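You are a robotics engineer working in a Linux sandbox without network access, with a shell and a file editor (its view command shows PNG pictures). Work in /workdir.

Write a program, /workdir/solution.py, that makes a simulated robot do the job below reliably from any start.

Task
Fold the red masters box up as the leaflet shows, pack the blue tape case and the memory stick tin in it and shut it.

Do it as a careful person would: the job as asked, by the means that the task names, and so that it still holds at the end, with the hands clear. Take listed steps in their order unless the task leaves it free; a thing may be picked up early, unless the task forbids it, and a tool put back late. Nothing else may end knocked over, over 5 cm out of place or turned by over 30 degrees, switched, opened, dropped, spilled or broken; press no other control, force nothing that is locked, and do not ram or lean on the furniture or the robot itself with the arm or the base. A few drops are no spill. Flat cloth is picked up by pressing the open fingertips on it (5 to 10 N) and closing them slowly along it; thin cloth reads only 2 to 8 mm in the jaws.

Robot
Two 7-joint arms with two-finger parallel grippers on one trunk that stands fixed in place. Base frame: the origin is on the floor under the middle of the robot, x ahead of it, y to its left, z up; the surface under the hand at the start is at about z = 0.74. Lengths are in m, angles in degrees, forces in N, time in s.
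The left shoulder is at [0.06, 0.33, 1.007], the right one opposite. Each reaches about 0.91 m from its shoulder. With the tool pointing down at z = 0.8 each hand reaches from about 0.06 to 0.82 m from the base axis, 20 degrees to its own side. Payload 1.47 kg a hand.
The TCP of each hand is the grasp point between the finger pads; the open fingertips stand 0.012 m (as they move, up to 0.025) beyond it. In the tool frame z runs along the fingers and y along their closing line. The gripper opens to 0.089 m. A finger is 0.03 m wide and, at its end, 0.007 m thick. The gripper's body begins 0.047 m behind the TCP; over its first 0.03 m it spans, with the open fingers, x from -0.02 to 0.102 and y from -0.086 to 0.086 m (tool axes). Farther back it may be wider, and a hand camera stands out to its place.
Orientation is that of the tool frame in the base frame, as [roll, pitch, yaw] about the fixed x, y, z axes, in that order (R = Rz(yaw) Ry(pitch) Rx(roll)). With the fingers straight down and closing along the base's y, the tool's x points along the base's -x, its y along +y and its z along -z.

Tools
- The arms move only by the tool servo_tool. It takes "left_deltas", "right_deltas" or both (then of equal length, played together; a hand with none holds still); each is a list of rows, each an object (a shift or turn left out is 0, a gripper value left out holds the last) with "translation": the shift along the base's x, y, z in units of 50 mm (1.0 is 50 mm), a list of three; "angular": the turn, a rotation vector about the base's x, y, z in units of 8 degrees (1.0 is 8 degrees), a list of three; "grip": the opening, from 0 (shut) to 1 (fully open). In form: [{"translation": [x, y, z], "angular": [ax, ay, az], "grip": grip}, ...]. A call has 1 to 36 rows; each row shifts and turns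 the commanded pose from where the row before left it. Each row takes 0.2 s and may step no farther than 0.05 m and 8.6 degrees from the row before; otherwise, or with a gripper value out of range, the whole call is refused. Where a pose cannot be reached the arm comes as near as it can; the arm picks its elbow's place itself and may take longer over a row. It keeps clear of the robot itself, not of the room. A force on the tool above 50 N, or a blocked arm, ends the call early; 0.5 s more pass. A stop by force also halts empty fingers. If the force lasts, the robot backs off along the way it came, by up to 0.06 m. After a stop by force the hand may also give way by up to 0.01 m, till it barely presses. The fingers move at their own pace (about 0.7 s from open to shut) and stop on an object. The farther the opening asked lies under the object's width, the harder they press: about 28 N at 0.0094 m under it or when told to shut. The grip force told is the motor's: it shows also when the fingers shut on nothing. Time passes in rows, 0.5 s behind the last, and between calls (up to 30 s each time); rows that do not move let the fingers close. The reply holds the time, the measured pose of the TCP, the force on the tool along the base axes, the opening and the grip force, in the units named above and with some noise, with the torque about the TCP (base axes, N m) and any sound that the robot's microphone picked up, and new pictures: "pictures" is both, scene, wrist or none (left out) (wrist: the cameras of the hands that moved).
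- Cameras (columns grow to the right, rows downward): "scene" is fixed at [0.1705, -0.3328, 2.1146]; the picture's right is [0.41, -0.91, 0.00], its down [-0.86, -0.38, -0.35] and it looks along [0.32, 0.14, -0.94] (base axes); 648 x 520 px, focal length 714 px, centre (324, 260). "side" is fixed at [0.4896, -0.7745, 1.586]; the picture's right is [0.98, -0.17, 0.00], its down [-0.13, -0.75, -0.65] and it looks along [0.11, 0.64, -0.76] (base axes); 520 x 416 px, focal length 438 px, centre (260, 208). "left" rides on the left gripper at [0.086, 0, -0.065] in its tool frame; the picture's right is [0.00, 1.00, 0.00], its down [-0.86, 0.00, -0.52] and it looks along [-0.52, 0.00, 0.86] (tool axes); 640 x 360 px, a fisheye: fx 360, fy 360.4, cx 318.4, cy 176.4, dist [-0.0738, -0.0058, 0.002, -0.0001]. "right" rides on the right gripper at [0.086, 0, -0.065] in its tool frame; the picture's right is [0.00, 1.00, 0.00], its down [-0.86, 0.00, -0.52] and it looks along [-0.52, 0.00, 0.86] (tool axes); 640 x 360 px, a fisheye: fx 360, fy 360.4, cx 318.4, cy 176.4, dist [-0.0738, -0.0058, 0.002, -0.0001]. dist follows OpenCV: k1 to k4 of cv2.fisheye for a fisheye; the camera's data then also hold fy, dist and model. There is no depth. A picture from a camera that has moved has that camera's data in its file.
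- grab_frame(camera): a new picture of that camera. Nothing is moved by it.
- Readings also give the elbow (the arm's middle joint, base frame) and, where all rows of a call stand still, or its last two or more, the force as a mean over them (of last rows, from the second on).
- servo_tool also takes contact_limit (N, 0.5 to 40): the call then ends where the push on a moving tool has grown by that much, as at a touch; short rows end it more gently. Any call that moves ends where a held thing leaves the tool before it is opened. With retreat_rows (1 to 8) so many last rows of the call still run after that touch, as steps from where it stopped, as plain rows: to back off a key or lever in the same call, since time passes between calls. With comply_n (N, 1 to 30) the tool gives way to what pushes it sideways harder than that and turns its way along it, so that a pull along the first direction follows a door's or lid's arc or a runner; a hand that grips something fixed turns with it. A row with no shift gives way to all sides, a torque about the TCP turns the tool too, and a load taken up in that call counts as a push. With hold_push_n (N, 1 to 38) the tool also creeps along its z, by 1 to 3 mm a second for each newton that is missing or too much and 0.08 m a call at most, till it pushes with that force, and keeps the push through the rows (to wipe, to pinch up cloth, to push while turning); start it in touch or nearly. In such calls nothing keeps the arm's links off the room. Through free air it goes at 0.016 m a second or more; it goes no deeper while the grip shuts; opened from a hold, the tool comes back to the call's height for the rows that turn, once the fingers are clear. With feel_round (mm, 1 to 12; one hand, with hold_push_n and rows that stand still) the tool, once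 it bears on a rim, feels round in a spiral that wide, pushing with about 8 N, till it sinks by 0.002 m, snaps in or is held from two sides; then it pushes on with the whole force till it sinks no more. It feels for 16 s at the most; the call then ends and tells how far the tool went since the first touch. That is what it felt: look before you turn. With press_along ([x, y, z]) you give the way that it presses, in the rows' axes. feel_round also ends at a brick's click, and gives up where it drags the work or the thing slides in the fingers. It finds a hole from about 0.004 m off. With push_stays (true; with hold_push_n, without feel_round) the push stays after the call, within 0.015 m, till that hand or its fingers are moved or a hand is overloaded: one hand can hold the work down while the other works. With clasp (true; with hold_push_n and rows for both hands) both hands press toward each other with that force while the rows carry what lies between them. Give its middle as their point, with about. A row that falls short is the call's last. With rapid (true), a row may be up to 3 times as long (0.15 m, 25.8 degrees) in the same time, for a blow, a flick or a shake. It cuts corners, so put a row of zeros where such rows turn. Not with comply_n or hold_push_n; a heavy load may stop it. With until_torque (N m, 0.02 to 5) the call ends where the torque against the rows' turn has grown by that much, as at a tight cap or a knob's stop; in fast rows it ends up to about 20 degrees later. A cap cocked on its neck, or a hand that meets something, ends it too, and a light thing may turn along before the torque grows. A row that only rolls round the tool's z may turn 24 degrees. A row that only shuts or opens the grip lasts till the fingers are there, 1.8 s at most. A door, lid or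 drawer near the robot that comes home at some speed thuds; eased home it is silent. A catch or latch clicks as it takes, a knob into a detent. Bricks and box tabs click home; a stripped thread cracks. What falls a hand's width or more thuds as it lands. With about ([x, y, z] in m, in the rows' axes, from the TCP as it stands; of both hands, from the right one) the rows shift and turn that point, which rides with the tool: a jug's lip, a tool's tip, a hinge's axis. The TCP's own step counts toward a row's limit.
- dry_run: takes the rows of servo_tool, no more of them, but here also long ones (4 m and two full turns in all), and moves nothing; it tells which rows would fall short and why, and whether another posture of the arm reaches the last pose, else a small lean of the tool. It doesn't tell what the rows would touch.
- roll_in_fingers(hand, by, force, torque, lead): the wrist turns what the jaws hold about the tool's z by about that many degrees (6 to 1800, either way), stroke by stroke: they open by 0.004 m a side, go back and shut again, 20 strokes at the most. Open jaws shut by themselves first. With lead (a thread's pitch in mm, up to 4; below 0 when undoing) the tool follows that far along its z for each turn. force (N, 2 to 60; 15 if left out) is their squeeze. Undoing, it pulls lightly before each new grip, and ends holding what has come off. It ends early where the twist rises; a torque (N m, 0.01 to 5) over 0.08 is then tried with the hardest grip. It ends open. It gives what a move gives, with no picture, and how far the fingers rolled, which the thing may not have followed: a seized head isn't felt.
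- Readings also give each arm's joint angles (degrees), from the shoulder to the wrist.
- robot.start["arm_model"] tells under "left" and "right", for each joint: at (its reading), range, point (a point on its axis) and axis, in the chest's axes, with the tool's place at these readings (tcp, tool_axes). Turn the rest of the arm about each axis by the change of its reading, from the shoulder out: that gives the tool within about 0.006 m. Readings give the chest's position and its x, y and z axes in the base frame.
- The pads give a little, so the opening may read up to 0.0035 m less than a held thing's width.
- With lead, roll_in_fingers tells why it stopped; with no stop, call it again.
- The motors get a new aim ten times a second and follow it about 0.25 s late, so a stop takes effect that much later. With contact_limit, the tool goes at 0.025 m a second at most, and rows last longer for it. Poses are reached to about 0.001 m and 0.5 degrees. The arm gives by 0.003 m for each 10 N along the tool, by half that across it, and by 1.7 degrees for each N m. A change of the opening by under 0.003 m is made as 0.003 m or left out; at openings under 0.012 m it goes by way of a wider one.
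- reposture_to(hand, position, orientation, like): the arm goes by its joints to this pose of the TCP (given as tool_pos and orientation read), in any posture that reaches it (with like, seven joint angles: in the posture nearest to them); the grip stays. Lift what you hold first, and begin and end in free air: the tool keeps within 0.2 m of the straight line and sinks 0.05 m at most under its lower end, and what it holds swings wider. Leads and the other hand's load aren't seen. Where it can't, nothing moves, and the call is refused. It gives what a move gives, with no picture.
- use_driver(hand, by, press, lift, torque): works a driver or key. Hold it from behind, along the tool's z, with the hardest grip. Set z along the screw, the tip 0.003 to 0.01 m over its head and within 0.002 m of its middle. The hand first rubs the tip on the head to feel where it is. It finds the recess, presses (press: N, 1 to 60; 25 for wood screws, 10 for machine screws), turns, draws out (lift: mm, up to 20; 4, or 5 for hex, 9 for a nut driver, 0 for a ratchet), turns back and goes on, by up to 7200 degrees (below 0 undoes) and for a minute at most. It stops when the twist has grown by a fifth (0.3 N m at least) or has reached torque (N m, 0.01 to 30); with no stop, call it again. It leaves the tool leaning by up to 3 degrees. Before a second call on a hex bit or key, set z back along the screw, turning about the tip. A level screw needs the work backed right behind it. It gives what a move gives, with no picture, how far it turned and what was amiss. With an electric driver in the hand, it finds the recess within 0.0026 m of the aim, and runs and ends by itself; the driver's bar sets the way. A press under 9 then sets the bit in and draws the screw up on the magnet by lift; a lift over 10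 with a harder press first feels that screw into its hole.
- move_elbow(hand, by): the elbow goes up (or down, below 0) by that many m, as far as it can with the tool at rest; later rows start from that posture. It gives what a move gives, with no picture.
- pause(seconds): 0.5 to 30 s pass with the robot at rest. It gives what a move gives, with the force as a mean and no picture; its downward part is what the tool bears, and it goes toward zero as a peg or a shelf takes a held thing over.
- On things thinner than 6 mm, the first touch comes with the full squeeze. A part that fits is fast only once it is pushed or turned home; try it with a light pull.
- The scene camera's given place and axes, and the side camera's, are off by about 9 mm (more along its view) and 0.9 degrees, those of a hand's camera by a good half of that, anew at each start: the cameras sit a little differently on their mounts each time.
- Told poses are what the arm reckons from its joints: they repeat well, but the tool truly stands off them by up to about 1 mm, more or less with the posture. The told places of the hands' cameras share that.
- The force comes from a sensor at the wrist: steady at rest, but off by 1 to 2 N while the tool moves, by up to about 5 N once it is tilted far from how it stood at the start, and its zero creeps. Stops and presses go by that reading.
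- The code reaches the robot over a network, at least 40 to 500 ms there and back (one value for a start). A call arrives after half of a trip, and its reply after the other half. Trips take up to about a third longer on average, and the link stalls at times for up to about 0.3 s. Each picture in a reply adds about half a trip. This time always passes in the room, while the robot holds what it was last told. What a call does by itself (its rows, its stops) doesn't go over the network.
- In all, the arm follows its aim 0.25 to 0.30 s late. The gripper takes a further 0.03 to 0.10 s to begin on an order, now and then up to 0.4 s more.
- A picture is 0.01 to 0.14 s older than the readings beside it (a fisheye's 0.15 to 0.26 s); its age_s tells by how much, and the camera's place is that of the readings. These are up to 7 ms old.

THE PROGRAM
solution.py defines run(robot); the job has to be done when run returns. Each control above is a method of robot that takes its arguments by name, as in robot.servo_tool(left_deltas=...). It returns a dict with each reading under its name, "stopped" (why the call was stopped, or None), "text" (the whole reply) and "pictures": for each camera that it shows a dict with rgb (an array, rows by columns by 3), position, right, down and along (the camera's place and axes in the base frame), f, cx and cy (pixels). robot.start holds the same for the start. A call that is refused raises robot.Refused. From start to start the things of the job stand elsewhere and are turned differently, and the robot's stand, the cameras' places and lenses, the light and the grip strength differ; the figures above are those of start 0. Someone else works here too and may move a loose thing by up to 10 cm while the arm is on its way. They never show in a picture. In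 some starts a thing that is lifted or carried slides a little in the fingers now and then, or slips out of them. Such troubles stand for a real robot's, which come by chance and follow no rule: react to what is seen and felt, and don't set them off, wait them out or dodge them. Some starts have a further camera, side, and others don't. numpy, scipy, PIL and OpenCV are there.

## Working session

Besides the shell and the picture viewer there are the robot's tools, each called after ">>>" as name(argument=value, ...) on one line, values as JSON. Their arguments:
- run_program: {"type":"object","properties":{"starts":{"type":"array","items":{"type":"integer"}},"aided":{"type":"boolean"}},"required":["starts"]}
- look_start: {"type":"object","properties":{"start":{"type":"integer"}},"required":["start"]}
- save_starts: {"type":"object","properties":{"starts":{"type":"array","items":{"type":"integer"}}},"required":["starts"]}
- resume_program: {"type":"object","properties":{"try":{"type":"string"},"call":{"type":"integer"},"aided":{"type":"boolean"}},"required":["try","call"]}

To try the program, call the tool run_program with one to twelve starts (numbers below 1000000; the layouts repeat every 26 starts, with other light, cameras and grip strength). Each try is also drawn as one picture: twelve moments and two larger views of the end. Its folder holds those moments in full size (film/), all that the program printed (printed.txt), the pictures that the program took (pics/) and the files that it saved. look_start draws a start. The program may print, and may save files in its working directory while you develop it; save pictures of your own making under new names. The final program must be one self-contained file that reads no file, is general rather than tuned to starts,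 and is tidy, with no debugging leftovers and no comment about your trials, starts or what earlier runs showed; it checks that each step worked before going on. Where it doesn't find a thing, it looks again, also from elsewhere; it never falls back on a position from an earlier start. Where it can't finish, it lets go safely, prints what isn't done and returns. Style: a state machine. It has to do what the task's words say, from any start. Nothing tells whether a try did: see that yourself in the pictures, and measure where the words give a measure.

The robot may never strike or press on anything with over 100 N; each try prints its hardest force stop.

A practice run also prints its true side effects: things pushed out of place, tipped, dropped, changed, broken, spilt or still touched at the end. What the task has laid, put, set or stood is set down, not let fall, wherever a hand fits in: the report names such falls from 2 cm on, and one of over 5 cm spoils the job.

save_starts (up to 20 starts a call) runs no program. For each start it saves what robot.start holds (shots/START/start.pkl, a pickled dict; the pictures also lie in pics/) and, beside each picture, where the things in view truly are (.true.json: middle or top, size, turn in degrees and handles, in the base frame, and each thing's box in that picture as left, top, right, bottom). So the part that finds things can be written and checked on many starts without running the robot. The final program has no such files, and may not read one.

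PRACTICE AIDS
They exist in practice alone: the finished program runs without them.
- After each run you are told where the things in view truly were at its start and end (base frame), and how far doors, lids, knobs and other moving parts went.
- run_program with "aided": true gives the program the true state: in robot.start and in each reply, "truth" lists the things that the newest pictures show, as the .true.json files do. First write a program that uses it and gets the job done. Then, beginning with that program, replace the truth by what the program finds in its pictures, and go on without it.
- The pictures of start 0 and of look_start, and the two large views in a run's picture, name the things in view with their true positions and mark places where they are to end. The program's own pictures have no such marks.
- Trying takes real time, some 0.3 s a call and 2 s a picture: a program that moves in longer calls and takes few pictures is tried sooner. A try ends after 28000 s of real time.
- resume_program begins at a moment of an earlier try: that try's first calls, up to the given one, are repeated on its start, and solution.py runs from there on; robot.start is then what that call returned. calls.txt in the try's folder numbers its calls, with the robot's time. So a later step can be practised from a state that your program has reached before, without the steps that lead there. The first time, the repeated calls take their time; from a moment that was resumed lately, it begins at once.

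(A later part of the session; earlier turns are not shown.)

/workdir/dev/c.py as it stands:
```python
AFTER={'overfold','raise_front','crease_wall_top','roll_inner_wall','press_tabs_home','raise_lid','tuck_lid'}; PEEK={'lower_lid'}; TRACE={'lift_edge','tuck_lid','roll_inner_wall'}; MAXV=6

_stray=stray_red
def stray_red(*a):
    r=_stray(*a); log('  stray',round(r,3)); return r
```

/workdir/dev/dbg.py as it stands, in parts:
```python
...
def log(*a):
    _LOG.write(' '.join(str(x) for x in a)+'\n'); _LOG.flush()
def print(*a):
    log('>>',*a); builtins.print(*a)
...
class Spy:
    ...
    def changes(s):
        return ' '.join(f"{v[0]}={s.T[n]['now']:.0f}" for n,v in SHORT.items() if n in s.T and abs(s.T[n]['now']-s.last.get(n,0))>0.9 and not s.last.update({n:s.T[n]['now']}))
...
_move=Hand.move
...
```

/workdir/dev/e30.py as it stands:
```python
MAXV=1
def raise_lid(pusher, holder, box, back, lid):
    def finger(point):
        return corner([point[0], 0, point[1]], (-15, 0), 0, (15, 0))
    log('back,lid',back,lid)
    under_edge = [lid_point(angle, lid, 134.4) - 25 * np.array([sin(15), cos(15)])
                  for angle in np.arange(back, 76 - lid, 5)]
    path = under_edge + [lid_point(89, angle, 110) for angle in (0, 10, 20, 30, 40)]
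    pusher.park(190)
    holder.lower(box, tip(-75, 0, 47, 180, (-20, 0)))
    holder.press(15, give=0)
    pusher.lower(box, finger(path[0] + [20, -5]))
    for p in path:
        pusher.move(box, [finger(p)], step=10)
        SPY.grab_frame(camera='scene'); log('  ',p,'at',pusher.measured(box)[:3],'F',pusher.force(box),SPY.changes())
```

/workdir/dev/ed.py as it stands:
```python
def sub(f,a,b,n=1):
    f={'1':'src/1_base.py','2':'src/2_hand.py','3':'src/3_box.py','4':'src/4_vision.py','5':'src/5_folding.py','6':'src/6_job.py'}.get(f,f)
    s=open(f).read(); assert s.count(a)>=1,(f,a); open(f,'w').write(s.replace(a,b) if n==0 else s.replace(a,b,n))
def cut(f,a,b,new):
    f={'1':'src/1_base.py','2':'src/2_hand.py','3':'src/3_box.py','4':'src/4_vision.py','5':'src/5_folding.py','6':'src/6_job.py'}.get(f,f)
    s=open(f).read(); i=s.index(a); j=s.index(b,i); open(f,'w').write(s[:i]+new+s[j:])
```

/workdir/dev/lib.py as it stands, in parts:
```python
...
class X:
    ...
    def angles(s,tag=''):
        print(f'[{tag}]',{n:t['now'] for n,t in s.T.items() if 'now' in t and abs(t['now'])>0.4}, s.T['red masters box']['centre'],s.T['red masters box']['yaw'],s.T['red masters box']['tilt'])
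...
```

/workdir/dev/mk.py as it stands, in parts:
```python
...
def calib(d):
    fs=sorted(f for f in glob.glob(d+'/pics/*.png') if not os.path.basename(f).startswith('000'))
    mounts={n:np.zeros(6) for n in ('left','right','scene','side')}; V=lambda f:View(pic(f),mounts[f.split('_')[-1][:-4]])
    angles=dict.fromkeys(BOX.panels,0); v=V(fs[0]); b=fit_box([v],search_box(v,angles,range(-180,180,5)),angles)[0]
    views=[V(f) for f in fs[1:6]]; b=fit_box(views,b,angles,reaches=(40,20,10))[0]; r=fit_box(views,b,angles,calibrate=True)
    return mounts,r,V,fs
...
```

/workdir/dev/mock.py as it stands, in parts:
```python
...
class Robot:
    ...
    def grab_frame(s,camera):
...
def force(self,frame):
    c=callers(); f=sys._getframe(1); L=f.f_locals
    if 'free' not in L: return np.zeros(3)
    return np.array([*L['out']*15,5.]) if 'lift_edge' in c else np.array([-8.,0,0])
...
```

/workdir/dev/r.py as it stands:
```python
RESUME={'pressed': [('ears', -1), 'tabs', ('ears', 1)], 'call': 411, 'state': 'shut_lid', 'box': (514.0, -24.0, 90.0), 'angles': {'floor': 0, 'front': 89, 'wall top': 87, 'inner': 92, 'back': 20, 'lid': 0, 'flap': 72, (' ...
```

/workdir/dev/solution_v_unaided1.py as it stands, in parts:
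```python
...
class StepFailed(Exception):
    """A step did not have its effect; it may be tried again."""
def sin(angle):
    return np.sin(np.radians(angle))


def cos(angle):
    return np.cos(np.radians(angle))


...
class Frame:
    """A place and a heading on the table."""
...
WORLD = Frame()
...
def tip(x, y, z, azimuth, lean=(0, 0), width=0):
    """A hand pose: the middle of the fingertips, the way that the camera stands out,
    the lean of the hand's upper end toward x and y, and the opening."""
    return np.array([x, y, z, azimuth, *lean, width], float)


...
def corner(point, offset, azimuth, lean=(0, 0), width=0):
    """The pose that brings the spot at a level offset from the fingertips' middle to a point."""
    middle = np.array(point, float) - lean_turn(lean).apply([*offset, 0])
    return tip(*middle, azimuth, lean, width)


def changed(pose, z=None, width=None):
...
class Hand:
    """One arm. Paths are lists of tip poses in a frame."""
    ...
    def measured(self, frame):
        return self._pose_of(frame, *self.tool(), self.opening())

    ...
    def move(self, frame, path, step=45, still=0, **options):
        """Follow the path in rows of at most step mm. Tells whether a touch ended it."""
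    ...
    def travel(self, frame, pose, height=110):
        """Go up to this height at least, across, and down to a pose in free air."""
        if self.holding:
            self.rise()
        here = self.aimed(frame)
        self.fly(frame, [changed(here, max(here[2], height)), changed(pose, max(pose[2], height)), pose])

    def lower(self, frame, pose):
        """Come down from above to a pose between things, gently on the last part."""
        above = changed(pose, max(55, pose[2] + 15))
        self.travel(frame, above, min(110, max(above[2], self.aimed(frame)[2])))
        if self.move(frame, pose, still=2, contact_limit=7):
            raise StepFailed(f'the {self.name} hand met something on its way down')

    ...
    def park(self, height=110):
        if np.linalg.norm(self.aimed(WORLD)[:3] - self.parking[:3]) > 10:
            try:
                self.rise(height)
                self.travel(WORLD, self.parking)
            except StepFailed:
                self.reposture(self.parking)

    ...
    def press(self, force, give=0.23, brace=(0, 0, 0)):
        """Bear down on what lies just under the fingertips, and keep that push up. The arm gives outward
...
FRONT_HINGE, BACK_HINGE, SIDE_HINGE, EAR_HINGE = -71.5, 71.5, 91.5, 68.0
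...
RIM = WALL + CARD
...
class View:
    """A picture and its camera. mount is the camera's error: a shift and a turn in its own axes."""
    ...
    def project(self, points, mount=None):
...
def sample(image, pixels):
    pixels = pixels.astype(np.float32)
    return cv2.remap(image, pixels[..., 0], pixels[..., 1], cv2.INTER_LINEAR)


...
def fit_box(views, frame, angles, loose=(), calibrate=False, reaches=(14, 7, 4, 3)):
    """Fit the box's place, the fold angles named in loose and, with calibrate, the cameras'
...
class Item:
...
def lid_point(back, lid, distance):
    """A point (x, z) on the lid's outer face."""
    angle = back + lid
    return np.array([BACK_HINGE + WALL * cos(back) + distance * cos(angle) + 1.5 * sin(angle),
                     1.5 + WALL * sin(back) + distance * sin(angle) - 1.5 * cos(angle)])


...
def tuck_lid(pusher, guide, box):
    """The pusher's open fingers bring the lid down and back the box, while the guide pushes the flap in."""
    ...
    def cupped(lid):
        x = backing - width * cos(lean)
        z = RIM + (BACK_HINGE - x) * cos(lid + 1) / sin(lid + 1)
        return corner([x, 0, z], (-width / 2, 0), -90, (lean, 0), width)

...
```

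>>> resume_program(try="089_start106", call=411, aided=true)

```text
start 106: the program ran to its end; ended at 1007 s after 13 calls; force stops 0; side effects: none; picture: runs/090_start106/film.png
truly, at the start (base frame, m): red masters box middle [0.554, -0.094, 0.741], turned -73.0 degrees; blue tape case middle [0.511, 0.087, 0.748], turned 180.0 degrees; red masters box inside top [0.555, -0.094, 0.743], turned -73.0 degrees; memory stick tin middle [0.479, -0.353, 0.748], turned -87.0 degrees; red masters box left side middle [0.522, 0.012, 0.741], turned to 0.0 degrees (shut 90.0, open 0.0); red masters box right front ear middle [0.497, -0.226, 0.741], turned to 0.0 degrees (shut 90.0, open 0.0); red masters box left back ear middle [0.608, 0.037, 0.741], turned to 0.0 degrees (shut 90.0, open 0.0); red masters box left front ear middle [0.434, -0.014, 0.741], turned to 0.0 degrees (shut 90.0, open 0.0); red masters box right side middle [0.585, -0.2, 0.741], turned to 0.0 degrees (shut 90.0, open 0.0); red masters box left lid wing middle [0.696, 0.054, 0.741], turned to 0.0 degrees (shut 90.0, open 0.0); red masters box inner wall middle [0.424, -0.133, 0.741], turned to 0.0 degrees (shut 90.0, open 0.0); box leaflet middle [0.796, -0.421, 0.873], turned -89.0 degrees; red masters box wall top middle [0.445, -0.126, 0.741], turned to 0.0 degrees (shut 90.0, open 0.0); red masters box front wall middle [0.466, -0.12, 0.741], turned to -0.0 degrees (shut 90.0, open 0.0); red masters box back wall middle [0.641, -0.068, 0.741], turned to 0.0 degrees (shut 90.0, open 0.0); red masters box right back ear middle [0.671, -0.174, 0.741], turned to 0.0 degrees (shut 90.0, open 0.0)
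truly, at the end (base frame, m): red masters box middle [0.518, -0.023, 0.741], turned 0.0 degrees; blue tape case middle [0.487, -0.012, 0.751], turned -90.0 degrees; red masters box inside top [0.518, -0.021, 0.743], turned 0.0 degrees; memory stick tin middle [0.561, -0.014, 0.751], turned -89.0 degrees; red masters box lid flap middle [0.517, 0.217, 0.793], turned to 71.7 degrees (shut 90.0, open 0.0); red masters box left lid wing middle [0.43, 0.15, 0.777], turned to 91.9 degrees (shut 90.0, open 0.0); red masters box lid middle [0.517, 0.151, 0.763], turned to 6.0 degrees (shut 90.0, open 0.0); red masters box left front ear middle [0.45, -0.092, 0.761], turned to 89.4 degrees (shut 90.0, open 0.0)
truly, parts that move: red masters box left side turns from 90 (shut) to 0 (open) degrees: 0 at the start, 0 to 146.2 on the way, 88.6 at the end; red masters box right front ear turns from 90 (shut) to 0 (open) degrees: 0 at the start, -25.5 to 147.3 on the way, 89.4 at the end; red masters box left back ear turns from 90 (shut) to 0 (open) degrees: 0 at the start, -27.9 to 140.2 on the way, 77.5 at the end; red masters box left front ear turns from 90 (shut) to 0 (open) degrees: 0 at the start, -27.9 to 144 on the way, 89.4 at the end; red masters box right side turns from 90 (shut) to 0 (open) degrees: 0 at the start, 0 to 145 on the way, 88.6 at the end; red masters box left lid wing turns from 90 (shut) to 0 (open) degrees: 0 at the start, 0 to 159.2 on the way, 91.9 at the end; red masters box inner wall turns from 90 (shut) to 0 (open) degrees: 0 at the start, -0.7 to 108.3 on the way, 92.1 at the end; red masters box wall top turns from 90 (shut) to 0 (open) degrees: 0 at the start, 0 to 100.3 on the way, 86.8 at the end
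shut_lid: the left hand met something on its way down
```

```bash
cd /workdir && cat runs/090_start106/log.txt; cut -c1-200 runs/090_start106/trace.txt; for r in runs/08[47]_*; do grep -A3 '^\[shut_lid\]' $r/log.txt | tr '\n' ' ' | cut -c1-200; echo; done
```

```text
[shut_lid] call 411 t=981
  fit measure 413 err [ 1.5 -3.3] 0.3 90/91/70/76/81/79 BW~6 LID~2 | LS=89 RS=89 LF=89 RF=89 LB=78 RB=77 FW=89 WT=87 IW=92 BW=8 LID=6 LW=92 RW=95
back,lid 5.660672425859283 2.2970232515814457
>> shut_lid: the left hand met something on its way down
[shut_lid1] call 423 t=1007
END LS=89 RS=89 LF=89 RF=89 LB=78 RB=77 FW=89 WT=87 IW=92 BW=8 LID=6 LW=92 RW=95 FL=72
calls 424 t 1006.9
412 982 servo R overview/view_from L[299.2 450.4 243.6] F[-0.5 -0.3 -0.2] w0.0 R[514.2 -74.2 202. ] F[-0.  -0.2  0.3] w88.8 J[[42, -69, -45, 145, -41, 95, 108], [17, 11, 13, 107, -3, 61, 121]]
414 985 servo R raise_lid/lower L[299.2 450.4 243.7] F[-0.5 -0.3 -0.1] w0.0 R[ 520.8 -105.9   85.3] F[ 0.5 -0.1 -0.1] w0.0 J[[42, -69, -45, 145, -41, 95, 108], [7, 16, 14, 124, 25, 35, 89]]
415 987 servo R raise_lid/lower L[299.2 450.4 243.7] F[-0.5 -0.3 -0.1] w0.0 R[ 521.1 -105.5   69.8] F[ 0.4 -0.1  0.1] w0.0 J[[42, -69, -45, 145, -41, 95, 108], [6, 18, 14, 124, 27, 33, 87]]
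416 990 servo R raise_lid/press L[298.9 450.4 243.8] F[-0.5 -0.2 -0.1] w0.0 R[ 522.1 -105.4   62.9] F[-4.4 -1.6 13.3] w0.0 J[[42, -69, -45, 145, -41, 95, 108], [6, 20, 14, 124, 28, 32, 86]]
417 993 servo L raise_lid/lower L[519.  254.4  78.3] F[ 0.1 -0.3 -0.2] w0.0 R[ 522.2 -105.5   62.9] F[-3.7 -2.6 14.2] w0.0 J[[109, -48, -102, 127, -45, 48, 125], [6, 20, 14, 124, 28, 31, 86]]
418 996 servo L raise_lid/lower L[518.4 254.4  27.6] F[-0.2 -0.3  0.2] w0.0 R[ 522.3 -105.5   62.9] F[-3.8 -2.7 14.8] w0.0 J[[115, -50, -111, 127, -50, 42, 126], [6, 20, 14, 124, 28, 31, 86]]
419 998 servo L park/rise L[518.9 254.7 213.3] F[-0.5 -0.2  0.6] w0.0 R[ 522.3 -105.4   62.9] F[-3.6 -2.5 14.5] w0.0 J[[99, -43, -81, 120, -32, 65, 122], [6, 20, 14, 124, 28, 31, 86]]
420 1000 servo L let_go/park L[299.9 450.1 244. ] F[-1.   0.  -0.1] w0.0 R[ 522.4 -105.5   62.8] F[-3.2 -1.7 14.2] w0.0 J[[43, -70, -45, 145, -42, 95, 109], [6, 20, 14, 124, 28, 31, 86]]
421 1002 servo R park/rise L[300.5 449.8 244.1] F[-0.5 -0.3 -0.2] w0.0 R[ 520.4 -106.1  204.8] F[ 0.1 -0.3  0.5] w0.0 J[[43, -70, -45, 145, -42, 95, 109], [6, 5, 12, 117, 22, 52, 95]]
422 1004 servo R park/rise L[300.5 449.8 244.1] F[-0.5 -0.3 -0.2] w0.0 R[ 522.3 -104.6  212.3] F[0.2 0.  0. ] w0.0 J[[43, -70, -45, 145, -42, 95, 109], [6, 4, 12, 117, 23, 53, 95]]
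423 1007 servo R let_go/park L[300.2 449.7 244.2] F[-0.6 -0.3 -0.2] w0.0 R[ 300.4 -450.3  244.5] F[-0.1 -0.4  0.1] w0.0 J[[43, -70, -45, 145, -42, 95, 109], [-15, -42, -8, 149, -5, 73, 69]]
[shut_lid] call 478 t=1187   fit measure 480 err [-0.4 -3.1] -0.1 97/97/75/77/80/79 BW~18 LID~0 |    after raise_lid 488 BW=91 LID=38      tuck_l 489 aim [48.2  0.  85. ] at [47.7 -1.2 84.5] w58.0 F [

[shut_lid] call 417 t=985   fit measure 419 err [ 2.1 -1. ] 0.6 96/96/76/77/82/79 BW~15 LID~3 |    after raise_lid 427 BW=91 LID=37      tuck_l 428 aim [48.2  0.  85. ] at [49.1 -0.3 85. ] w57.8 F [1.

[shut_lid] call 429 t=1028   fit measure 431 err [-0.5  2.1] -0.3 97/96/75/79/82/78 BW~21 LID~-2 |    after raise_lid 438 BW=91 LID=38      tuck_l 439 aim [48.2  0.  85. ] at [48.7 -1.5 85.9] w58.4 F 

[shut_lid] call 456 t=1212   fit measure 458 err [1.4 3.8] -0.2 96/95/75/79/83/79 BW~22 LID~-3 |    after raise_lid 465 BW=91 LID=38      tuck_l 466 aim [48.2  0.  85. ] at [48.7 -1.3 85.6] w58.4 F [1

[shut_lid] call 417 t=1010   fit measure 419 err [0.1 0.1] 0.7 98/97/76/77/82/78 BW~20 LID~-1 |    after raise_lid 427 BW=91 LID=38      tuck_l 428 aim [48.2  0.  85. ] at [48.4  0.5 85.8] w58.0 F [0.

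[shut_lid] call 419 t=1023   fit measure 421 err [ 0.  -1.5] 0.5 97/96/76/78/82/78 BW~19 LID~-1 |    after raise_lid 429 LS=89 BW=91 LID=38      tuck_l 430 aim [48.2  0.  85. ] at [49.1 -0.6 84.4] w57

[shut_lid] call 416 t=1130   fit measure 418 err [0.8 1.8] -0.6 97/97/72/77/82/81 BW~20 LID~0 |    after raise_lid 426 BW=91 LID=38      tuck_l 427 aim [48.2  0.  85. ] at [48.6  0.5 85.2] w57.8 F [1.

[shut_lid] call 494 t=1231   fit measure 496 err [1.7 0.5] 0.4 97/97/78/78/82/79 BW~19 LID~0 |    after raise_lid 504 BW=91 LID=37      tuck_l 505 aim [48.2  0.  85. ] at [48.7 -0.5 86.1] w58.0 F [0.9

[shut_lid] call 418 t=1031   fit measure 420 err [0.6 0.4] -0.8 97/97/76/77/82/78 BW~19 LID~-0 |    after raise_lid 428 BW=91 LID=38      tuck_l 429 aim [48.2  0.  85. ] at [48.9  0.7 85.4] w58.4 F [ 

[shut_lid] call 440 t=1056   fit measure 442 err [ 0.6 -0.7] 0.7 97/96/72/78/82/80 BW~21 LID~-2 |    after raise_lid 450 BW=91 LID=38      tuck_l 451 aim [48.2  0.  85. ] at [48.7  0.7 85.2] w58.3 F [

[shut_lid] call 434 t=1046   fit measure 436 err [-0.4 -2.4] 0.6 97/97/79/79/80/80 BW~18 LID~0 |    after raise_lid 444 BW=91 LID=38      tuck_l 445 aim [48.2  0.  85. ] at [48.9 -0.8 85.3] w58.0 F [0

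[shut_lid] call 412 t=1111   fit measure 414 err [0.3 2.4] 0.8 97/89/78/77/82/80 BW~22 LID~0 |    after raise_lid 421 BW=91 LID=38      tuck_l 422 aim [48.2  0.  85. ] at [48.7 -0.9 85.6] w58.1 F [0.2

[shut_lid] call 419 t=1041   fit measure 421 err [ 1.4 -0.6] 0.3 98/97/70/76/83/81 BW~18 LID~1 |    after raise_lid 429 BW=91 LID=37      tuck_l 430 aim [48.2  0.  85. ] at [48.4  0.3 85.8] w58.1 F [0

[shut_lid] call 407 t=953   fit measure 409 err [-0.   1.8] -0.5 96/96/75/79/82/78 BW~19 LID~-1 |    after raise_lid 417 BW=91 LID=38      tuck_l 418 aim [48.2  0.  85. ] at [48.8 -0.  85.7] w58.5 F [

[shut_lid] call 432 t=1003   fit measure 434 err [ 0.5 -1.4] -0.3 95/95/60/63/72/71 BW~10 LID~2 |    after raise_lid 442 LB=90 RB=88 BW=91 LID=38      tuck_l 443 aim [48.2  0.  85. ] at [48.4  0.7 85.

[shut_lid] call 418 t=1012   fit measure 420 err [ 1.5 -1.5] -0.1 96/96/67/77/82/80 BW~20 LID~-0 |    after raise_lid 428 BW=91 LID=37      tuck_l 429 aim [48.2  0.  85. ] at [49.5 -0.5 85.4] w58.4 F 

[shut_lid] call 422 t=1000   fit measure 424 err [-0.8  0.8] 0.1 93/93/59/56/70/64 BW~19 LID~-1 |    after raise_lid 432 BW=91 LID=38      tuck_l 433 aim [48.2  0.  85. ] at [48.8  0.1 86.1] w58.0 F [

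[shut_lid] call 418 t=970   fit measure 420 err [ 0.3 -0.5] 0.2 96/96/77/74/81/79 BW~18 LID~1 |    after raise_lid 428 BW=91 LID=37      tuck_l 429 aim [48.2  0.  85. ] at [48.4  0.7 85.4] w57.5 F [ 1

[shut_lid] call 429 t=1010   fit measure 431 err [0.3 0.9] 0.2 98/97/78/78/82/81 BW~20 LID~-1 |    after raise_lid 439 BW=91 LID=38      tuck_l 440 aim [48.2  0.  85. ] at [48.7 -0.5 84.7] w58.0 F [ 0
```

```bash
cd /workdir && python3 - <<'EOF'
import sys; sys.path.insert(0,'dev'); sys.argv=['x']
from mk import *
np.set_printoptions(precision=1,suppress=True)
for n in range(104,116):
    d=f'runs/089_start{n}'
    m,r,V,fs=calib(d)
    grabs=[int(l.split()[0]) for l in open(d+'/calls.txt') if 'grab' in l]
    assert len(grabs)==len(fs)
    A={'floor':0,'front':89,'wall top':87,'inner':92,'back':10,'lid':0,'flap':0}
    for s in (1,-1): A.update({('side',s):89,('wing',s):0,('ear',s,1):83,('ear',s,-1):83})
    out=[]
    for c,f in zip(grabs,fs):
        v=V(f)
        if c>200 and 'right' in f and abs(v.position[2]-267)<6 and abs(v.position[1]+160)<25:
            best=max((fit_box([v],Frame(514,-26,90),{**A,**o},['back','lid']) for o in ({},{'back':20,'flap':72,('wing',1):90,('wing',-1):90})),key=lambda r:r[3])
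            if best[3]>0.8: out.append(f"{c}:{'W' if best[1]['flap'] else ''}{best[1]['back']:.0f}/{best[1]['lid']:.0f}@{best[0].x:.0f},{best[0].y:.0f},{best[0].yaw:.0f}")
    print(n,*out[:7])
EOF
for r in runs/08[47]_*; do sed -n '/^\[fold_back_wall\]/,/^\[fold_wings_and_flap\]/p' $r/log.txt | grep -v '^\[' | tr '\n' ' ' | cut -c1-260; echo; done
```

```text
104 309:1/-2@515,-30,91 317:9/5@515,-29,92 325:11/7@514,-29,93 327:11/7@514,-28,93 412:W10/1@520,-25,93 416:W11/0@521,-25,93 432:W11/-1@520,-25,93
105 266:2/-3@512,-27,90 274:20/0@512,-25,91 276:19/1@512,-25,91 362:W15/-0@518,-21,91 366:W15/-0@518,-21,91 383:W15/-0@518,-21,91 387:W14/1@518,-21,91
106 267:1/-2@515,-28,90 275:9/4@516,-27,90 283:10/6@516,-25,91 285:11/5@516,-25,91 371:W7/1@520,-22,90 375:W6/2@521,-22,90 392:W7/2@520,-22,90
107 265:2/-3@508,-27,89 273:18/2@509,-27,88 275:18/1@509,-26,88 360:W14/-1@515,-24,89 364:W14/-1@515,-24,89 381:W14/-1@515,-24,89 385:W15/-2@516,-24,89
108 278:2/-2@513,-30,90 286:19/1@513,-31,90 288:19/1@513,-31,90 374:W15/2@518,-29,90 378:W16/1@518,-29,90 395:W16/2@518,-30,90 399:W16/1@518,-29,90
109 277:2/-2@511,-30,89 285:21/-2@512,-30,89 287:21/-2@512,-30,89 373:W24/0@519,-27,88 396:W19/-2@521,-25,89 400:W21/-3@521,-25,89 417:W17/-3@520,-25,89
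110 288:2/-3@508,-25,90 296:20/2@508,-24,91 298:19/3@508,-25,91 381:W16/0@515,-22,91 385:W16/0@515,-22,91 402:W16/1@515,-22,91 406:W16/0@515,-22,91
111 266:3/-3@506,-27,89 274:21/-0@507,-26,89 276:20/-0@507,-26,89 361:W16/-1@513,-24,89 365:W15/1@513,-23,89 382:W15/0@513,-24,89 386:W14/2@513,-23,89
112 278:0/-1@509,-24,90 286:19/-0@509,-23,90 288:19/-0@509,-23,90 372:W15/2@514,-21,89 376:W15/1@514,-21,89 393:W15/3@514,-22,89 397:W15/2@514,-21,89
113 279:3/-3@511,-27,89 287:21/0@512,-25,90 289:22/-0@512,-25,90 373:W19/-3@518,-21,89 377:W19/-3@518,-21,89 396:W19/-3@518,-21,89 400:W18/-2@518,-21,89
114 276:2/-2@508,-25,89 284:12/3@509,-23,89 286:12/3@509,-24,89 370:W10/-3@515,-20,89 374:W10/-2@515,-20,89 391:W9/-1@515,-20,89 395:W9/-2@515,-20,89
115 300:2/-2@510,-27,88 308:20/0@513,-27,87 310:20/1@513,-27,87 395:W17/-2@518,-24,87 399:W15/1@518,-24,87 416:W14/3@518,-24,87 420:W16/-0@519,-24,87
  fit measure 308 err [-1.2 -2.8] -0.1 98/98 BW~-0 |    fit measure 316 err [-1.3 -2.5] -0.1 97/97 BW~20 | WT=89 IW=90 BW=18 LID=2 

  fit measure 280 err [ 0.8 -1.7] 0.2 98/98 BW~-0 |    fit measure 288 err [ 1.1 -1.5] 0.7 98/98 BW~18 | WT=88 IW=91 BW=14 LID=6 

  fit measure 266 err [-1.1  2.6] -0.3 98/98 BW~0 |    fit measure 274 err [-0.6  2.6] -0.1 97/97 BW~20 | BW=20 

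  fit measure 286 err [1.7 4.2] 0.0 98/98 BW~-0 |    fit measure 294 err [2.5 4.1] -0.1 96/97 BW~21 | WT=92 IW=87 BW=20 

  fit measure 282 err [0.4 0.4] 0.1 99/99 BW~-0 |    fit measure 290 err [ 0.7 -0.5] 0.7 99/99 BW~19 | BW=20 

  fit measure 284 err [-0.1 -1.1] 0.6 98/98 BW~-0 |    fit measure 292 err [-0. -1.] 0.6 97/97 BW~20 | WT=91 IW=88 BW=18 LID=2 

  fit measure 280 err [0.6 2. ] -0.5 98/98 BW~-0 |    fit measure 288 err [0.7 2.4] -0.6 98/98 BW~19 | WT=91 IW=88 BW=19 

  fit measure 332 err [1.3 0.9] 0.0 99/99 BW~-0 |    fit measure 340 err [1.  0.3] 0.5 97/98 BW~19 | WT=89 IW=90 BW=19 

  fit measure 283 err [0.5 0.3] -0.0 98/98 BW~-0 |    fit measure 291 err [0.7 0.3] -0.6 97/97 BW~20 | WT=89 IW=90 BW=19 

  fit measure 302 err [ 0.4 -1. ] 1.4 98/98 BW~-0 |    fit measure 310 err [ 0.2 -1.3] 0.5 98/98 BW~20 | WT=89 IW=90 BW=19 LID=2 

  fit measure 298 err [-0.8 -2. ] 0.7 98/98 BW~-0 |    fit measure 306 err [-0.1 -2.2] 0.4 97/96 BW~20 | WT=89 IW=90 BW=19 LID=2 

  fit measure 273 err [-0.   1.5] 0.6 98/98 BW~-0 |    fit measure 281 err [0.5 1.7] 0.0 98/98 BW~20 | WT=91 IW=88 BW=19 

  fit measure 269 err [ 1.6 -0.4] 0.5 98/98 BW~-0 |    fit measure 277 err [ 1.8 -0.5] 0.6 98/98 BW~20 | WT=89 IW=90 BW=16 LID=5 

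  fit measure 269 err [0.7 1. ] 0.0 97/97 BW~-0 |    fit measure 277 err [0.3 1.5] 0.0 97/97 BW~19 | WT=89 IW=90 BW=20 

  fit measure 295 err [ 0.2 -1.2] -0.7 98/98 BW~0 |    fit measure 303 err [-0.  -0.4] -0.1 97/97 BW~14 | WT=89 IW=90 BW=10 LID=6 

  fit measure 280 err [ 0.7 -0.9] 0.6 97/97 BW~-0 |    fit measure 288 err [ 1.2 -1.4] 0.2 98/97 BW~20 | WT=89 IW=90 BW=20 

  fit measure 283 err [-0.6  0.3] -0.1 97/97 BW~-1 |    fit measure 291 err [-1.3  0.3] 0.3 93/93 BW~19 | WT=89 IW=90 BW=20 

  fit measure 280 err [-0.  -0.7] 0.5 98/98 BW~-0 |    fit measure 288 err [ 0.6 -0.3] 1.0 97/97 BW~20 | WT=88 IW=91 BW=17 LID=4 

  fit measure 279 err [-0.2  1.5] 0.5 98/98 BW~-0 |    fit measure 287 err [0.3 0.7] 0.4 98/97 BW~19 | WT=89 IW=90 BW=20 
```

```bash
cd /workdir
sed -i 's/pusher.lower(box, finger(path\[0\] + \[20, -5\]))/pusher.lower(box, finger(np.maximum(path[0] + [20, -5],5))); path=[np.maximum(p,5) for p in path]/' dev/e30.py && echo "
def tuck_lid(*a): raise SystemError" >> dev/e30.py && python3 dev/mk.py 089_start106 411 shut_lid dev/e30.py
```

```text
554.044542693625 -94.84271202266069 16.660783250084002 (1471, 0.9496449322143318) [-3.01  2.64 -8.14  0.14 -0.29  0.14] [ -3.72   1.61 -12.17   0.26   0.74   0.01]
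```

>>> resume_program(try="089_start106", call=411, aided=true)

```text
start 106: the program ran to its end; ended at 1007 s after 13 calls; force stops 0; side effects: none; picture: runs/091_start106/film.png
truly, at the start (base frame, m): red masters box middle [0.554, -0.094, 0.741], turned -73.0 degrees; blue tape case middle [0.511, 0.087, 0.748], turned 180.0 degrees; red masters box inside top [0.555, -0.094, 0.743], turned -73.0 degrees; memory stick tin middle [0.479, -0.353, 0.748], turned -87.0 degrees; red masters box left side middle [0.522, 0.012, 0.741], turned to 0.0 degrees (shut 90.0, open 0.0); red masters box right front ear middle [0.497, -0.226, 0.741], turned to 0.0 degrees (shut 90.0, open 0.0); red masters box left back ear middle [0.608, 0.037, 0.741], turned to 0.0 degrees (shut 90.0, open 0.0); red masters box left front ear middle [0.434, -0.014, 0.741], turned to 0.0 degrees (shut 90.0, open 0.0); red masters box right side middle [0.585, -0.2, 0.741], turned to 0.0 degrees (shut 90.0, open 0.0); red masters box left lid wing middle [0.696, 0.054, 0.741], turned to 0.0 degrees (shut 90.0, open 0.0); red masters box inner wall middle [0.424, -0.133, 0.741], turned to 0.0 degrees (shut 90.0, open 0.0); box leaflet middle [0.796, -0.421, 0.873], turned -89.0 degrees; red masters box wall top middle [0.445, -0.126, 0.741], turned to 0.0 degrees (shut 90.0, open 0.0); red masters box front wall middle [0.466, -0.12, 0.741], turned to -0.0 degrees (shut 90.0, open 0.0); red masters box back wall middle [0.641, -0.068, 0.741], turned to 0.0 degrees (shut 90.0, open 0.0); red masters box right back ear middle [0.671, -0.174, 0.741], turned to 0.0 degrees (shut 90.0, open 0.0)
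truly, at the end (base frame, m): red masters box middle [0.518, -0.023, 0.741], turned 0.0 degrees; blue tape case middle [0.487, -0.012, 0.751], turned -90.0 degrees; red masters box inside top [0.518, -0.021, 0.743], turned 0.0 degrees; memory stick tin middle [0.561, -0.014, 0.751], turned -89.0 degrees; red masters box lid flap middle [0.517, 0.217, 0.793], turned to 71.7 degrees (shut 90.0, open 0.0); red masters box left lid wing middle [0.431, 0.15, 0.777], turned to 91.9 degrees (shut 90.0, open 0.0); red masters box lid middle [0.517, 0.151, 0.763], turned to 6.0 degrees (shut 90.0, open 0.0)
truly, parts that move: red masters box left side turns from 90 (shut) to 0 (open) degrees: 0 at the start, 0 to 88.6 on the way, 88.6 at the end; red masters box right front ear turns from 90 (shut) to 0 (open) degrees: 0 at the start, 0 to 0 on the way, 0 at the end; red masters box left back ear turns from 90 (shut) to 0 (open) degrees: 0 at the start, 0 to 77.5 on the way, 77.5 at the end; red masters box left front ear turns from 90 (shut) to 0 (open) degrees: 0 at the start, 0 to 0 on the way, 0 at the end; red masters box right side turns from 90 (shut) to 0 (open) degrees: 0 at the start, 0 to 88.6 on the way, 88.6 at the end; red masters box left lid wing turns from 90 (shut) to 0 (open) degrees: 0 at the start, 0 to 91.9 on the way, 91.9 at the end; red masters box inner wall turns from 90 (shut) to 0 (open) degrees: 0 at the start, 0 to 92.1 on the way, 92.1 at the end; red masters box wall top turns from 90 (shut) to 0 (open) degrees: 0 at the start, 0 to 86.8 on the way, 86.8 at the end
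shut_lid: the left hand met something on its way down
```

```bash
cd /workdir && cat runs/091_start106/log.txt
```

```text
[shut_lid] call 411 t=981
  fit measure 413 err [ 1.3 -2.9] 0.3 91/92/68/77/82/80 BW~5 LID~3 | LS=89 RS=89 LB=78 RB=77 FW=89 WT=87 IW=92 BW=8 LID=6 LW=92 RW=95 FL=72
back,lid 5.239256947817445 2.8953148196470044
>> shut_lid: the left hand met something on its way down
[shut_lid1] call 423 t=1007
END LS=89 RS=89 LB=78 RB=77 FW=89 WT=87 IW=92 BW=8 LID=6 LW=92 RW=95 FL=72
calls 424 t 1007.0
```

```bash
cd /workdir && sed -i 's/\[20, -5\],5)/[20, -5],10)/; s/np.maximum(p,5)/np.maximum(p,10)/' dev/e30.py && python3 dev/mk.py 089_start106 411 shut_lid dev/e30.py
```

```text
554.044542693625 -94.84271202266069 16.660783250084002 (1471, 0.9496449322143318) [-3.01  2.64 -8.14  0.14 -0.29  0.14] [ -3.72   1.61 -12.17   0.26   0.74   0.01]
```

>>> resume_program(try="089_start106", call=411, aided=true)

```text
start 106: the program ran to its end; ended at 1018 s after 46 calls; force stops 0; side effects: mb box roll is still touched; mb box lid is still touched; picture: runs/092_start106/film.png
truly, at the start (base frame, m): red masters box middle [0.554, -0.094, 0.741], turned -73.0 degrees; blue tape case middle [0.511, 0.087, 0.748], turned 180.0 degrees; red masters box inside top [0.555, -0.094, 0.743], turned -73.0 degrees; memory stick tin middle [0.479, -0.353, 0.748], turned -87.0 degrees; red masters box left side middle [0.522, 0.012, 0.741], turned to 0.0 degrees (shut 90.0, open 0.0); red masters box right front ear middle [0.497, -0.226, 0.741], turned to 0.0 degrees (shut 90.0, open 0.0); red masters box left back ear middle [0.608, 0.037, 0.741], turned to 0.0 degrees (shut 90.0, open 0.0); red masters box left front ear middle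 [0.434, -0.014, 0.741], turned to 0.0 degrees (shut 90.0, open 0.0); red masters box right side middle [0.585, -0.2, 0.741], turned to 0.0 degrees (shut 90.0, open 0.0); red masters box left lid wing middle [0.696, 0.054, 0.741], turned to 0.0 degrees (shut 90.0, open 0.0); red masters box inner wall middle [0.424, -0.133, 0.741], turned to 0.0 degrees (shut 90.0, open 0.0); box leaflet middle [0.796, -0.421, 0.873], turned -89.0 degrees; red masters box wall top middle [0.445, -0.126, 0.741], turned to 0.0 degrees (shut 90.0, open 0.0); red masters box front wall middle [0.466, -0.12, 0.741], turned to -0.0 degrees (shut 90.0, open 0.0); red masters box back wall middle [0.641, -0.068, 0.741], turned to 0.0 degrees (shut 90.0, open 0.0); red masters box right back ear middle [0.671, -0.174, 0.741], turned to 0.0 degrees (shut 90.0, open 0.0)
truly, at the end (base frame, m): red masters box middle [0.519, -0.023, 0.741], turned 0.0 degrees; blue tape case middle [0.489, -0.026, 0.751], turned -80.0 degrees; red masters box inside top [0.519, -0.021, 0.743], turned 0.0 degrees; memory stick tin middle [0.566, -0.035, 0.751], turned -97.0 degrees; red masters box wall top middle [0.519, -0.091, 0.78], turned to 86.9 degrees (shut 90.0, open 0.0); red masters box lid flap middle [0.519, -0.011, 0.856], turned to 71.7 degrees (shut 90.0, open 0.0); red masters box front wall middle [0.519, -0.094, 0.761], turned to 89.2 degrees (shut 90.0, open 0.0); red masters box inner wall middle [0.519, -0.087, 0.761], turned to 92.0 degrees (shut 90.0, open 0.0); red masters box lid middle [0.519, 0.044, 0.809], turned to 105.6 degrees (shut 90.0, open 0.0); red masters box right lid wing middle [0.601, 0.032, 0.802], turned to 110.2 degrees (shut 90.0, open 0.0); red masters box left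 lid wing middle [0.436, 0.031, 0.802], turned to 107.2 degrees (shut 90.0, open 0.0); red masters box right side middle [0.611, -0.022, 0.761], turned to 88.7 degrees (shut 90.0, open 0.0); red masters box left side middle [0.427, -0.023, 0.761], turned to 88.7 degrees (shut 90.0, open 0.0); red masters box right back ear middle [0.596, 0.029, 0.761], turned to 139.6 degrees (shut 90.0, open 0.0); red masters box back wall middle [0.519, 0.067, 0.749], turned to 22.1 degrees (shut 90.0, open 0.0); red masters box left back ear middle [0.44, 0.028, 0.761], turned to 143.9 degrees (shut 90.0, open 0.0)
truly, parts that move: red masters box left side turns from 90 (shut) to 0 (open) degrees: 0 at the start, 0 to 88.7 on the way, 88.7 at the end; red masters box right front ear turns from 90 (shut) to 0 (open) degrees: 0 at the start, 0 to 0 on the way, 0 at the end; red masters box left back ear turns from 90 (shut) to 0 (open) degrees: 0 at the start, 0 to 143.9 on the way, 143.9 at the end; red masters box left front ear turns from 90 (shut) to 0 (open) degrees: 0 at the start, 0 to 0 on the way, 0 at the end; red masters box right side turns from 90 (shut) to 0 (open) degrees: 0 at the start, 0 to 88.7 on the way, 88.7 at the end; red masters box left lid wing turns from 90 (shut) to 0 (open) degrees: 0 at the start, 0 to 107.2 on the way, 107.2 at the end; red masters box inner wall turns from 90 (shut) to 0 (open) degrees: 0 at the start, 0 to 92.1 on the way, 92 at the end; red masters box wall top turns from 90 (shut) to 0 (open) degrees: 0 at the start, 0 to 86.9 on the way, 86.9 at the end
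```

```bash
cd /workdir && cat runs/092_start106/log.txt
```

```text
[shut_lid] call 411 t=981
  fit measure 413 err [ 1.9 -3.3] 0.3 90/90/68/76/79/78 BW~7 LID~1 | LS=89 RS=89 LB=78 RB=77 FW=89 WT=87 IW=92 BW=8 LID=6 LW=92 RW=95 FL=72
back,lid 6.568891937228054 0.6617018467633691
   [236.4  10. ] at [251.6  -0.1   6.4] F [-0.4  0.4  0.3] 
   [234.  12.] at [248.5   0.    8. ] F [-0.3  0.3  0.1] 
   [230.4  26.6] at [245.2   0.4  22.6] F [0.  0.3 0. ] BW=9 LID=8
   [225.4  40.8] at [240.1   0.2  37. ] F [ 0.6 -0.   0.3] BW=12 LID=11
   [219.3  54.6] at [233.7  -0.3  50.7] F [ 0.1  0.4 -0.3] BW=15 LID=13
   [212.   67.7] at [226.9  -0.3  63.6] F [ 0.2  0.4 -0.6] BW=18 LID=16
   [203.5  80.2] at [217.8  -0.2  76. ] F [ 0.5 -0.1 -0.4] BW=21 LID=20
   [194.1  91.9] at [208.7   0.2  87.7] F [ 1.   0.7 -0.4] LID=24
   [183.6 102.7] at [198.9  -0.   98.8] F [ 1.4  0.1 -0.1] BW=22 LID=28
   [172.2 112.5] at [187.    0.4 108.3] F [ 1.   0.5 -0.6] LB=78 RB=78 LID=34
   [160.  121.3] at [174.7  -0.3 117.6] F [ 1.1 -0.4 -0.2] BW=24 LID=38
   [147.1 129.1] at [161.8   0.6 125. ] F [ 0.8  0.4 -0.2] LB=79 LID=43
   [133.6 135.7] at [148.1   0.2 131.9] F [ 0.8 -0.3 -0.5] RB=80 BW=26 LID=47
   [119.5 141. ] at [134.4   0.3 136.6] F [ 1.   0.3 -0.4] FW=90 LID=53
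   [ 75.6 149.6] at [ 90.1   0.4 145.8] F [ 0.9  0.2 -0.2] LB=80 BW=27 LID=74
   [ 56.4 148.5] at [ 70.9   0.4 145.1] F [ 0.5 -0.6  1.4] LB=78 RB=78 FW=89 BW=22 LID=84
   [ 37.8 144.1] at [ 52.7   2.  141.3] F [3.4 2.7 5. ] LB=94 RB=94 BW=25 LID=88
   [ 20.1 136.5] at [ 32.6   2.  138.1] F [ 1.6  4.3 11.7] LB=136 RB=132 BW=35 LID=86 LW=95 RW=96
   [ 10. 126.] at [ 23.7   1.8 122.7] F [-0.2  0.8  3.1] LB=144 RB=140 BW=22 LID=106 LW=107 RW=110
END LS=89 RS=89 LB=144 RB=140 FW=89 WT=87 IW=92 BW=22 LID=106 LW=107 RW=110 FL=72
calls 457 t 1017.4
```

```bash
cd /workdir && cat > dev/e31.py <<'EOF'
def exp(job):
    # side view of the left gripper's profile from the right hand's camera
    L,R=job.left,job.right
    R.park()
    L.travel(WORLD,tip(500,60,120,0),190)
    R.travel(WORLD,tip(500,-150,215,-90,(0,-45),88),230)
    p=SPY.grab_frame(camera='right')['pictures']['right']; v=View(p,job.mounts['right'])
    m=L.measured(WORLD); log(m)
    xs,zs=np.meshgrid(np.arange(-90,130,.4),np.arange(230,-15,-.4))
    for k,dy in enumerate((0,-25)):
        im=sample(v.rgb,v.project(np.dstack([m[0]+xs,m[1]+dy+0*xs,m[2]+zs]))); im=(255*(im/255)**.6).astype(np.uint8)[...,::-1].copy()
        for z in range(0,221,20): cv2.putText(im,str(z),(0,int((230-z)/.4)),0,.4,(0,0,255)); cv2.line(im,(30,int((230-z)/.4)),(60,int((230-z)/.4)),(0,0,255))
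        for x in (-45,-30,-15,102): cv2.line(im,(int((x+90)/.4),0),(int((x+90)/.4),700),(0,255,0))
        cv2.imwrite(f'prof{k}.png',im)
EOF
python3 dev/mk.py 089_start106 411 shut_lid dev/e31.py
```

```text
554.044542693625 -94.84271202266069 16.660783250084002 (1471, 0.9496449322143318) [-3.01  2.64 -8.14  0.14 -0.29  0.14] [ -3.72   1.61 -12.17   0.26   0.74   0.01]
```

>>> resume_program(try="089_start106", call=411, aided=true)

```text
start 106: the program ran to its end; ended at 993 s after 7 calls; force stops 0; side effects: none; picture: runs/093_start106/film.png
truly, at the start (base frame, m): red masters box middle [0.554, -0.094, 0.741], turned -73.0 degrees; blue tape case middle [0.511, 0.087, 0.748], turned 180.0 degrees; red masters box inside top [0.555, -0.094, 0.743], turned -73.0 degrees; memory stick tin middle [0.479, -0.353, 0.748], turned -87.0 degrees; red masters box left side middle [0.522, 0.012, 0.741], turned to 0.0 degrees (shut 90.0, open 0.0); red masters box right front ear middle [0.497, -0.226, 0.741], turned to 0.0 degrees (shut 90.0, open 0.0); red masters box left back ear middle [0.608, 0.037, 0.741], turned to 0.0 degrees (shut 90.0, open 0.0); red masters box left front ear middle [0.434, -0.014, 0.741], turned to 0.0 degrees (shut 90.0, open 0.0); red masters box right side middle [0.585, -0.2, 0.741], turned to 0.0 degrees (shut 90.0, open 0.0); red masters box left lid wing middle [0.696, 0.054, 0.741], turned to 0.0 degrees (shut 90.0, open 0.0); red masters box inner wall middle [0.424, -0.133, 0.741], turned to 0.0 degrees (shut 90.0, open 0.0); box leaflet middle [0.796, -0.421, 0.873], turned -89.0 degrees; red masters box wall top middle [0.445, -0.126, 0.741], turned to 0.0 degrees (shut 90.0, open 0.0);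 red masters box front wall middle [0.466, -0.12, 0.741], turned to -0.0 degrees (shut 90.0, open 0.0); red masters box back wall middle [0.641, -0.068, 0.741], turned to 0.0 degrees (shut 90.0, open 0.0); red masters box right back ear middle [0.671, -0.174, 0.741], turned to 0.0 degrees (shut 90.0, open 0.0)
truly, at the end (base frame, m): red masters box middle [0.517, -0.024, 0.741], turned 0.0 degrees; blue tape case middle [0.486, -0.013, 0.751], turned -90.0 degrees; red masters box inside top [0.517, -0.022, 0.743], turned 0.0 degrees; memory stick tin middle [0.56, -0.015, 0.751], turned -90.0 degrees; red masters box left back ear middle [0.446, 0.049, 0.761], turned to 77.5 degrees (shut 90.0, open 0.0); red masters box back wall middle [0.517, 0.067, 0.744], turned to 7.8 degrees (shut 90.0, open 0.0); red masters box right back ear middle [0.587, 0.05, 0.761], turned to 77.3 degrees (shut 90.0, open 0.0); red masters box lid middle [0.517, 0.15, 0.763], turned to 6.0 degrees (shut 90.0, open 0.0); red masters box left lid wing middle [0.43, 0.15, 0.777], turned to 91.9 degrees (shut 90.0, open 0.0); red masters box left side middle [0.425, -0.024, 0.761], turned to 88.6 degrees (shut 90.0, open 0.0); red masters box right lid wing middle [0.603, 0.15, 0.777], turned to 94.9 degrees (shut 90.0, open 0.0); red masters box lid flap middle [0.517, 0.216, 0.793], turned to 71.7 degrees (shut 90.0, open 0.0); red masters box right side middle [0.609, -0.023, 0.761], turned to 88.6 degrees (shut 90.0, open 0.0); red masters box wall top middle [0.517, -0.092, 0.78], turned to 86.8 degrees (shut 90.0, open 0.0); red masters box inner wall middle [0.517, -0.088, 0.761], turned to 92.1 degrees (shut 90.0, open 0.0); red masters box front wall middle [0.517, -0.095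, 0.761], turned to 89.2 degrees (shut 90.0, open 0.0)
truly, parts that move: red masters box left side turns from 90 (shut) to 0 (open) degrees: 0 at the start, 0 to 88.6 on the way, 88.6 at the end; red masters box right front ear turns from 90 (shut) to 0 (open) degrees: 0 at the start, 0 to 0 on the way, 0 at the end; red masters box left back ear turns from 90 (shut) to 0 (open) degrees: 0 at the start, 0 to 77.5 on the way, 77.5 at the end; red masters box left front ear turns from 90 (shut) to 0 (open) degrees: 0 at the start, 0 to 0 on the way, 0 at the end; red masters box right side turns from 90 (shut) to 0 (open) degrees: 0 at the start, 0 to 88.6 on the way, 88.6 at the end; red masters box left lid wing turns from 90 (shut) to 0 (open) degrees: 0 at the start, 0 to 91.9 on the way, 91.9 at the end; red masters box inner wall turns from 90 (shut) to 0 (open) degrees: 0 at the start, 0 to 92.1 on the way, 92.1 at the end; red masters box wall top turns from 90 (shut) to 0 (open) degrees: 0 at the start, 0 to 86.8 on the way, 86.8 at the end
```

```bash
cd /workdir && cat runs/093_start106/log.txt; python3 -c "
import cv2,numpy as np
cv2.imwrite('/tmp/m.png',np.hstack([cv2.imread(f'runs/093_start106/prof{k}.png') for k in (0,1)]))"
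```

```text
LS=89 RS=89 LB=78 RB=77 FW=89 WT=87 IW=92 BW=8 LID=6 LW=92 RW=95 FL=72
[499.2  60.  119.8  -0.2  -0.   -0.2   0. ]
END LS=89 RS=89 LB=78 RB=77 FW=89 WT=87 IW=92 BW=8 LID=6 LW=92 RW=95 FL=72
calls 418 t 992.9
```

View /tmp/m.png

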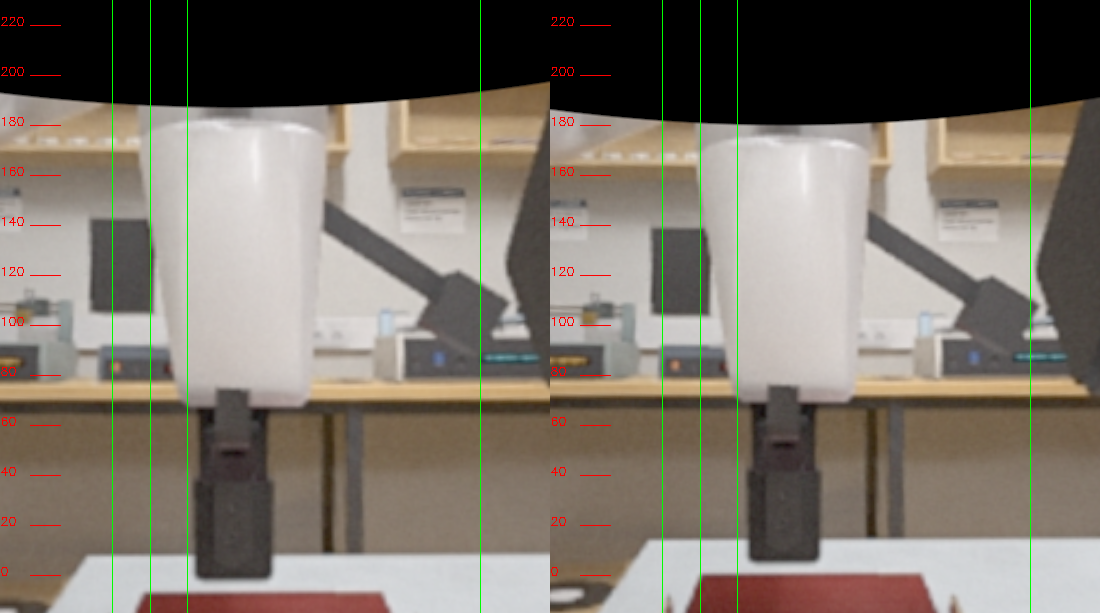

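```bash
cd /workdir && python3 - <<'EOF'
import sys
sys.path.insert(0,'dev')
from ed import sub,cut
cut('5','def lid_point(','def tuck_lid(','''def raise_lid(pusher, holder, box):
    """Swing the lid up and half way over, while the holder keeps the front wall on the table. The finger lifts
    the lid by its edge, then goes in under it and pushes low down, so that the back wall rises before the lid bends."""
    def finger(angle, radius, lean):
        return corner([BACK_HINGE + radius * cos(angle), 0, 1.5 + radius * sin(angle)], (-15, 0), 0, (lean, 0))

    by_edge = [(4, 163, 15), (12, 160, 15), (24, 153, 25), (44, 147, 40), (55, 140, 45)]
    low_down = [(55, 95, 45), (36, 54, 45), (50, 54, 45), (65, 54, 38), (78, 56, 30), (88, 60, 25)]
    over = [(100, 110, 15), (118.5, 141.5, 15)]
    pusher.park(190)
    holder.lower(box, tip(-75, 0, 47, 180, (-20, 0)))
    holder.press(15, give=0)
    if holder.measured(box)[2] < RIM - 9:
        raise StepFailed('the front wall is not under the fingers')
    pusher.lower(box, finger(4, 185, 15))
    pusher.move(box, [finger(*station) for station in by_edge + low_down], step=8, still=5)
    pusher.move(box, [finger(*station) for station in over], step=8)


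''')
sub('5',"""    x, z = lid_point(90, 40, 80)
    above_lid = changed(cupped(42), cupped(42)[2] + 3)
    pusher.move(box, [corner([x, 0, z], (-7, 0), -90, (lean, 0)), above_lid], step=5, still=2)
""","""    on_lid = corner([BACK_HINGE - 80 * sin(40), 0, RIM + 80 * cos(40)], (-7, 0), -90, (lean, 0))
    pusher.move(box, [on_lid, changed(cupped(42), cupped(42)[2] + 3)], step=5, still=2)
""")
sub('6',"raise_lid(self.left, self.right, self.box, self.angles['back'], self.angles['lid'])","raise_lid(self.left, self.right, self.box)")
import numpy as np
s,c=np.sin(np.radians(130)),np.cos(np.radians(130))
print('old',71.5+80*c+1.5*s,1.5+38.1+80*s-1.5*c,'new',71.5-80*np.sin(np.radians(40)),41.1+80*np.cos(np.radians(40)))
EOF
cat > dev/e32.py <<'EOF'
MAXV=2
_m2=Hand.move
def _split(self,frame,path,**kw):
    if _sys._getframe(1).f_code.co_name!='raise_lid': return _m2(self,frame,path,**kw)
    for p in path:
        _move(self,frame,[p],step=kw['step'],still=2); SPY.grab_frame(camera='scene')
        log('  ',p[[0,2,4]],'at',self.measured(frame)[[0,2,4]],'F',self.force(frame),SPY.changes())
Hand.move=_split
EOF
grep -n lid_point src/*.py dev/mock.py; python3 dev/mk.py 089_start106 411 shut_lid dev/e32.py
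```

```text
old 21.22605788975532 101.84773686404804 new 20.07699122507686 102.38355544951824
554.044542693625 -94.84271202266069 16.660783250084002 (1471, 0.9496449322143318) [-3.01  2.64 -8.14  0.14 -0.29  0.14] [ -3.72   1.61 -12.17   0.26   0.74   0.01]
```

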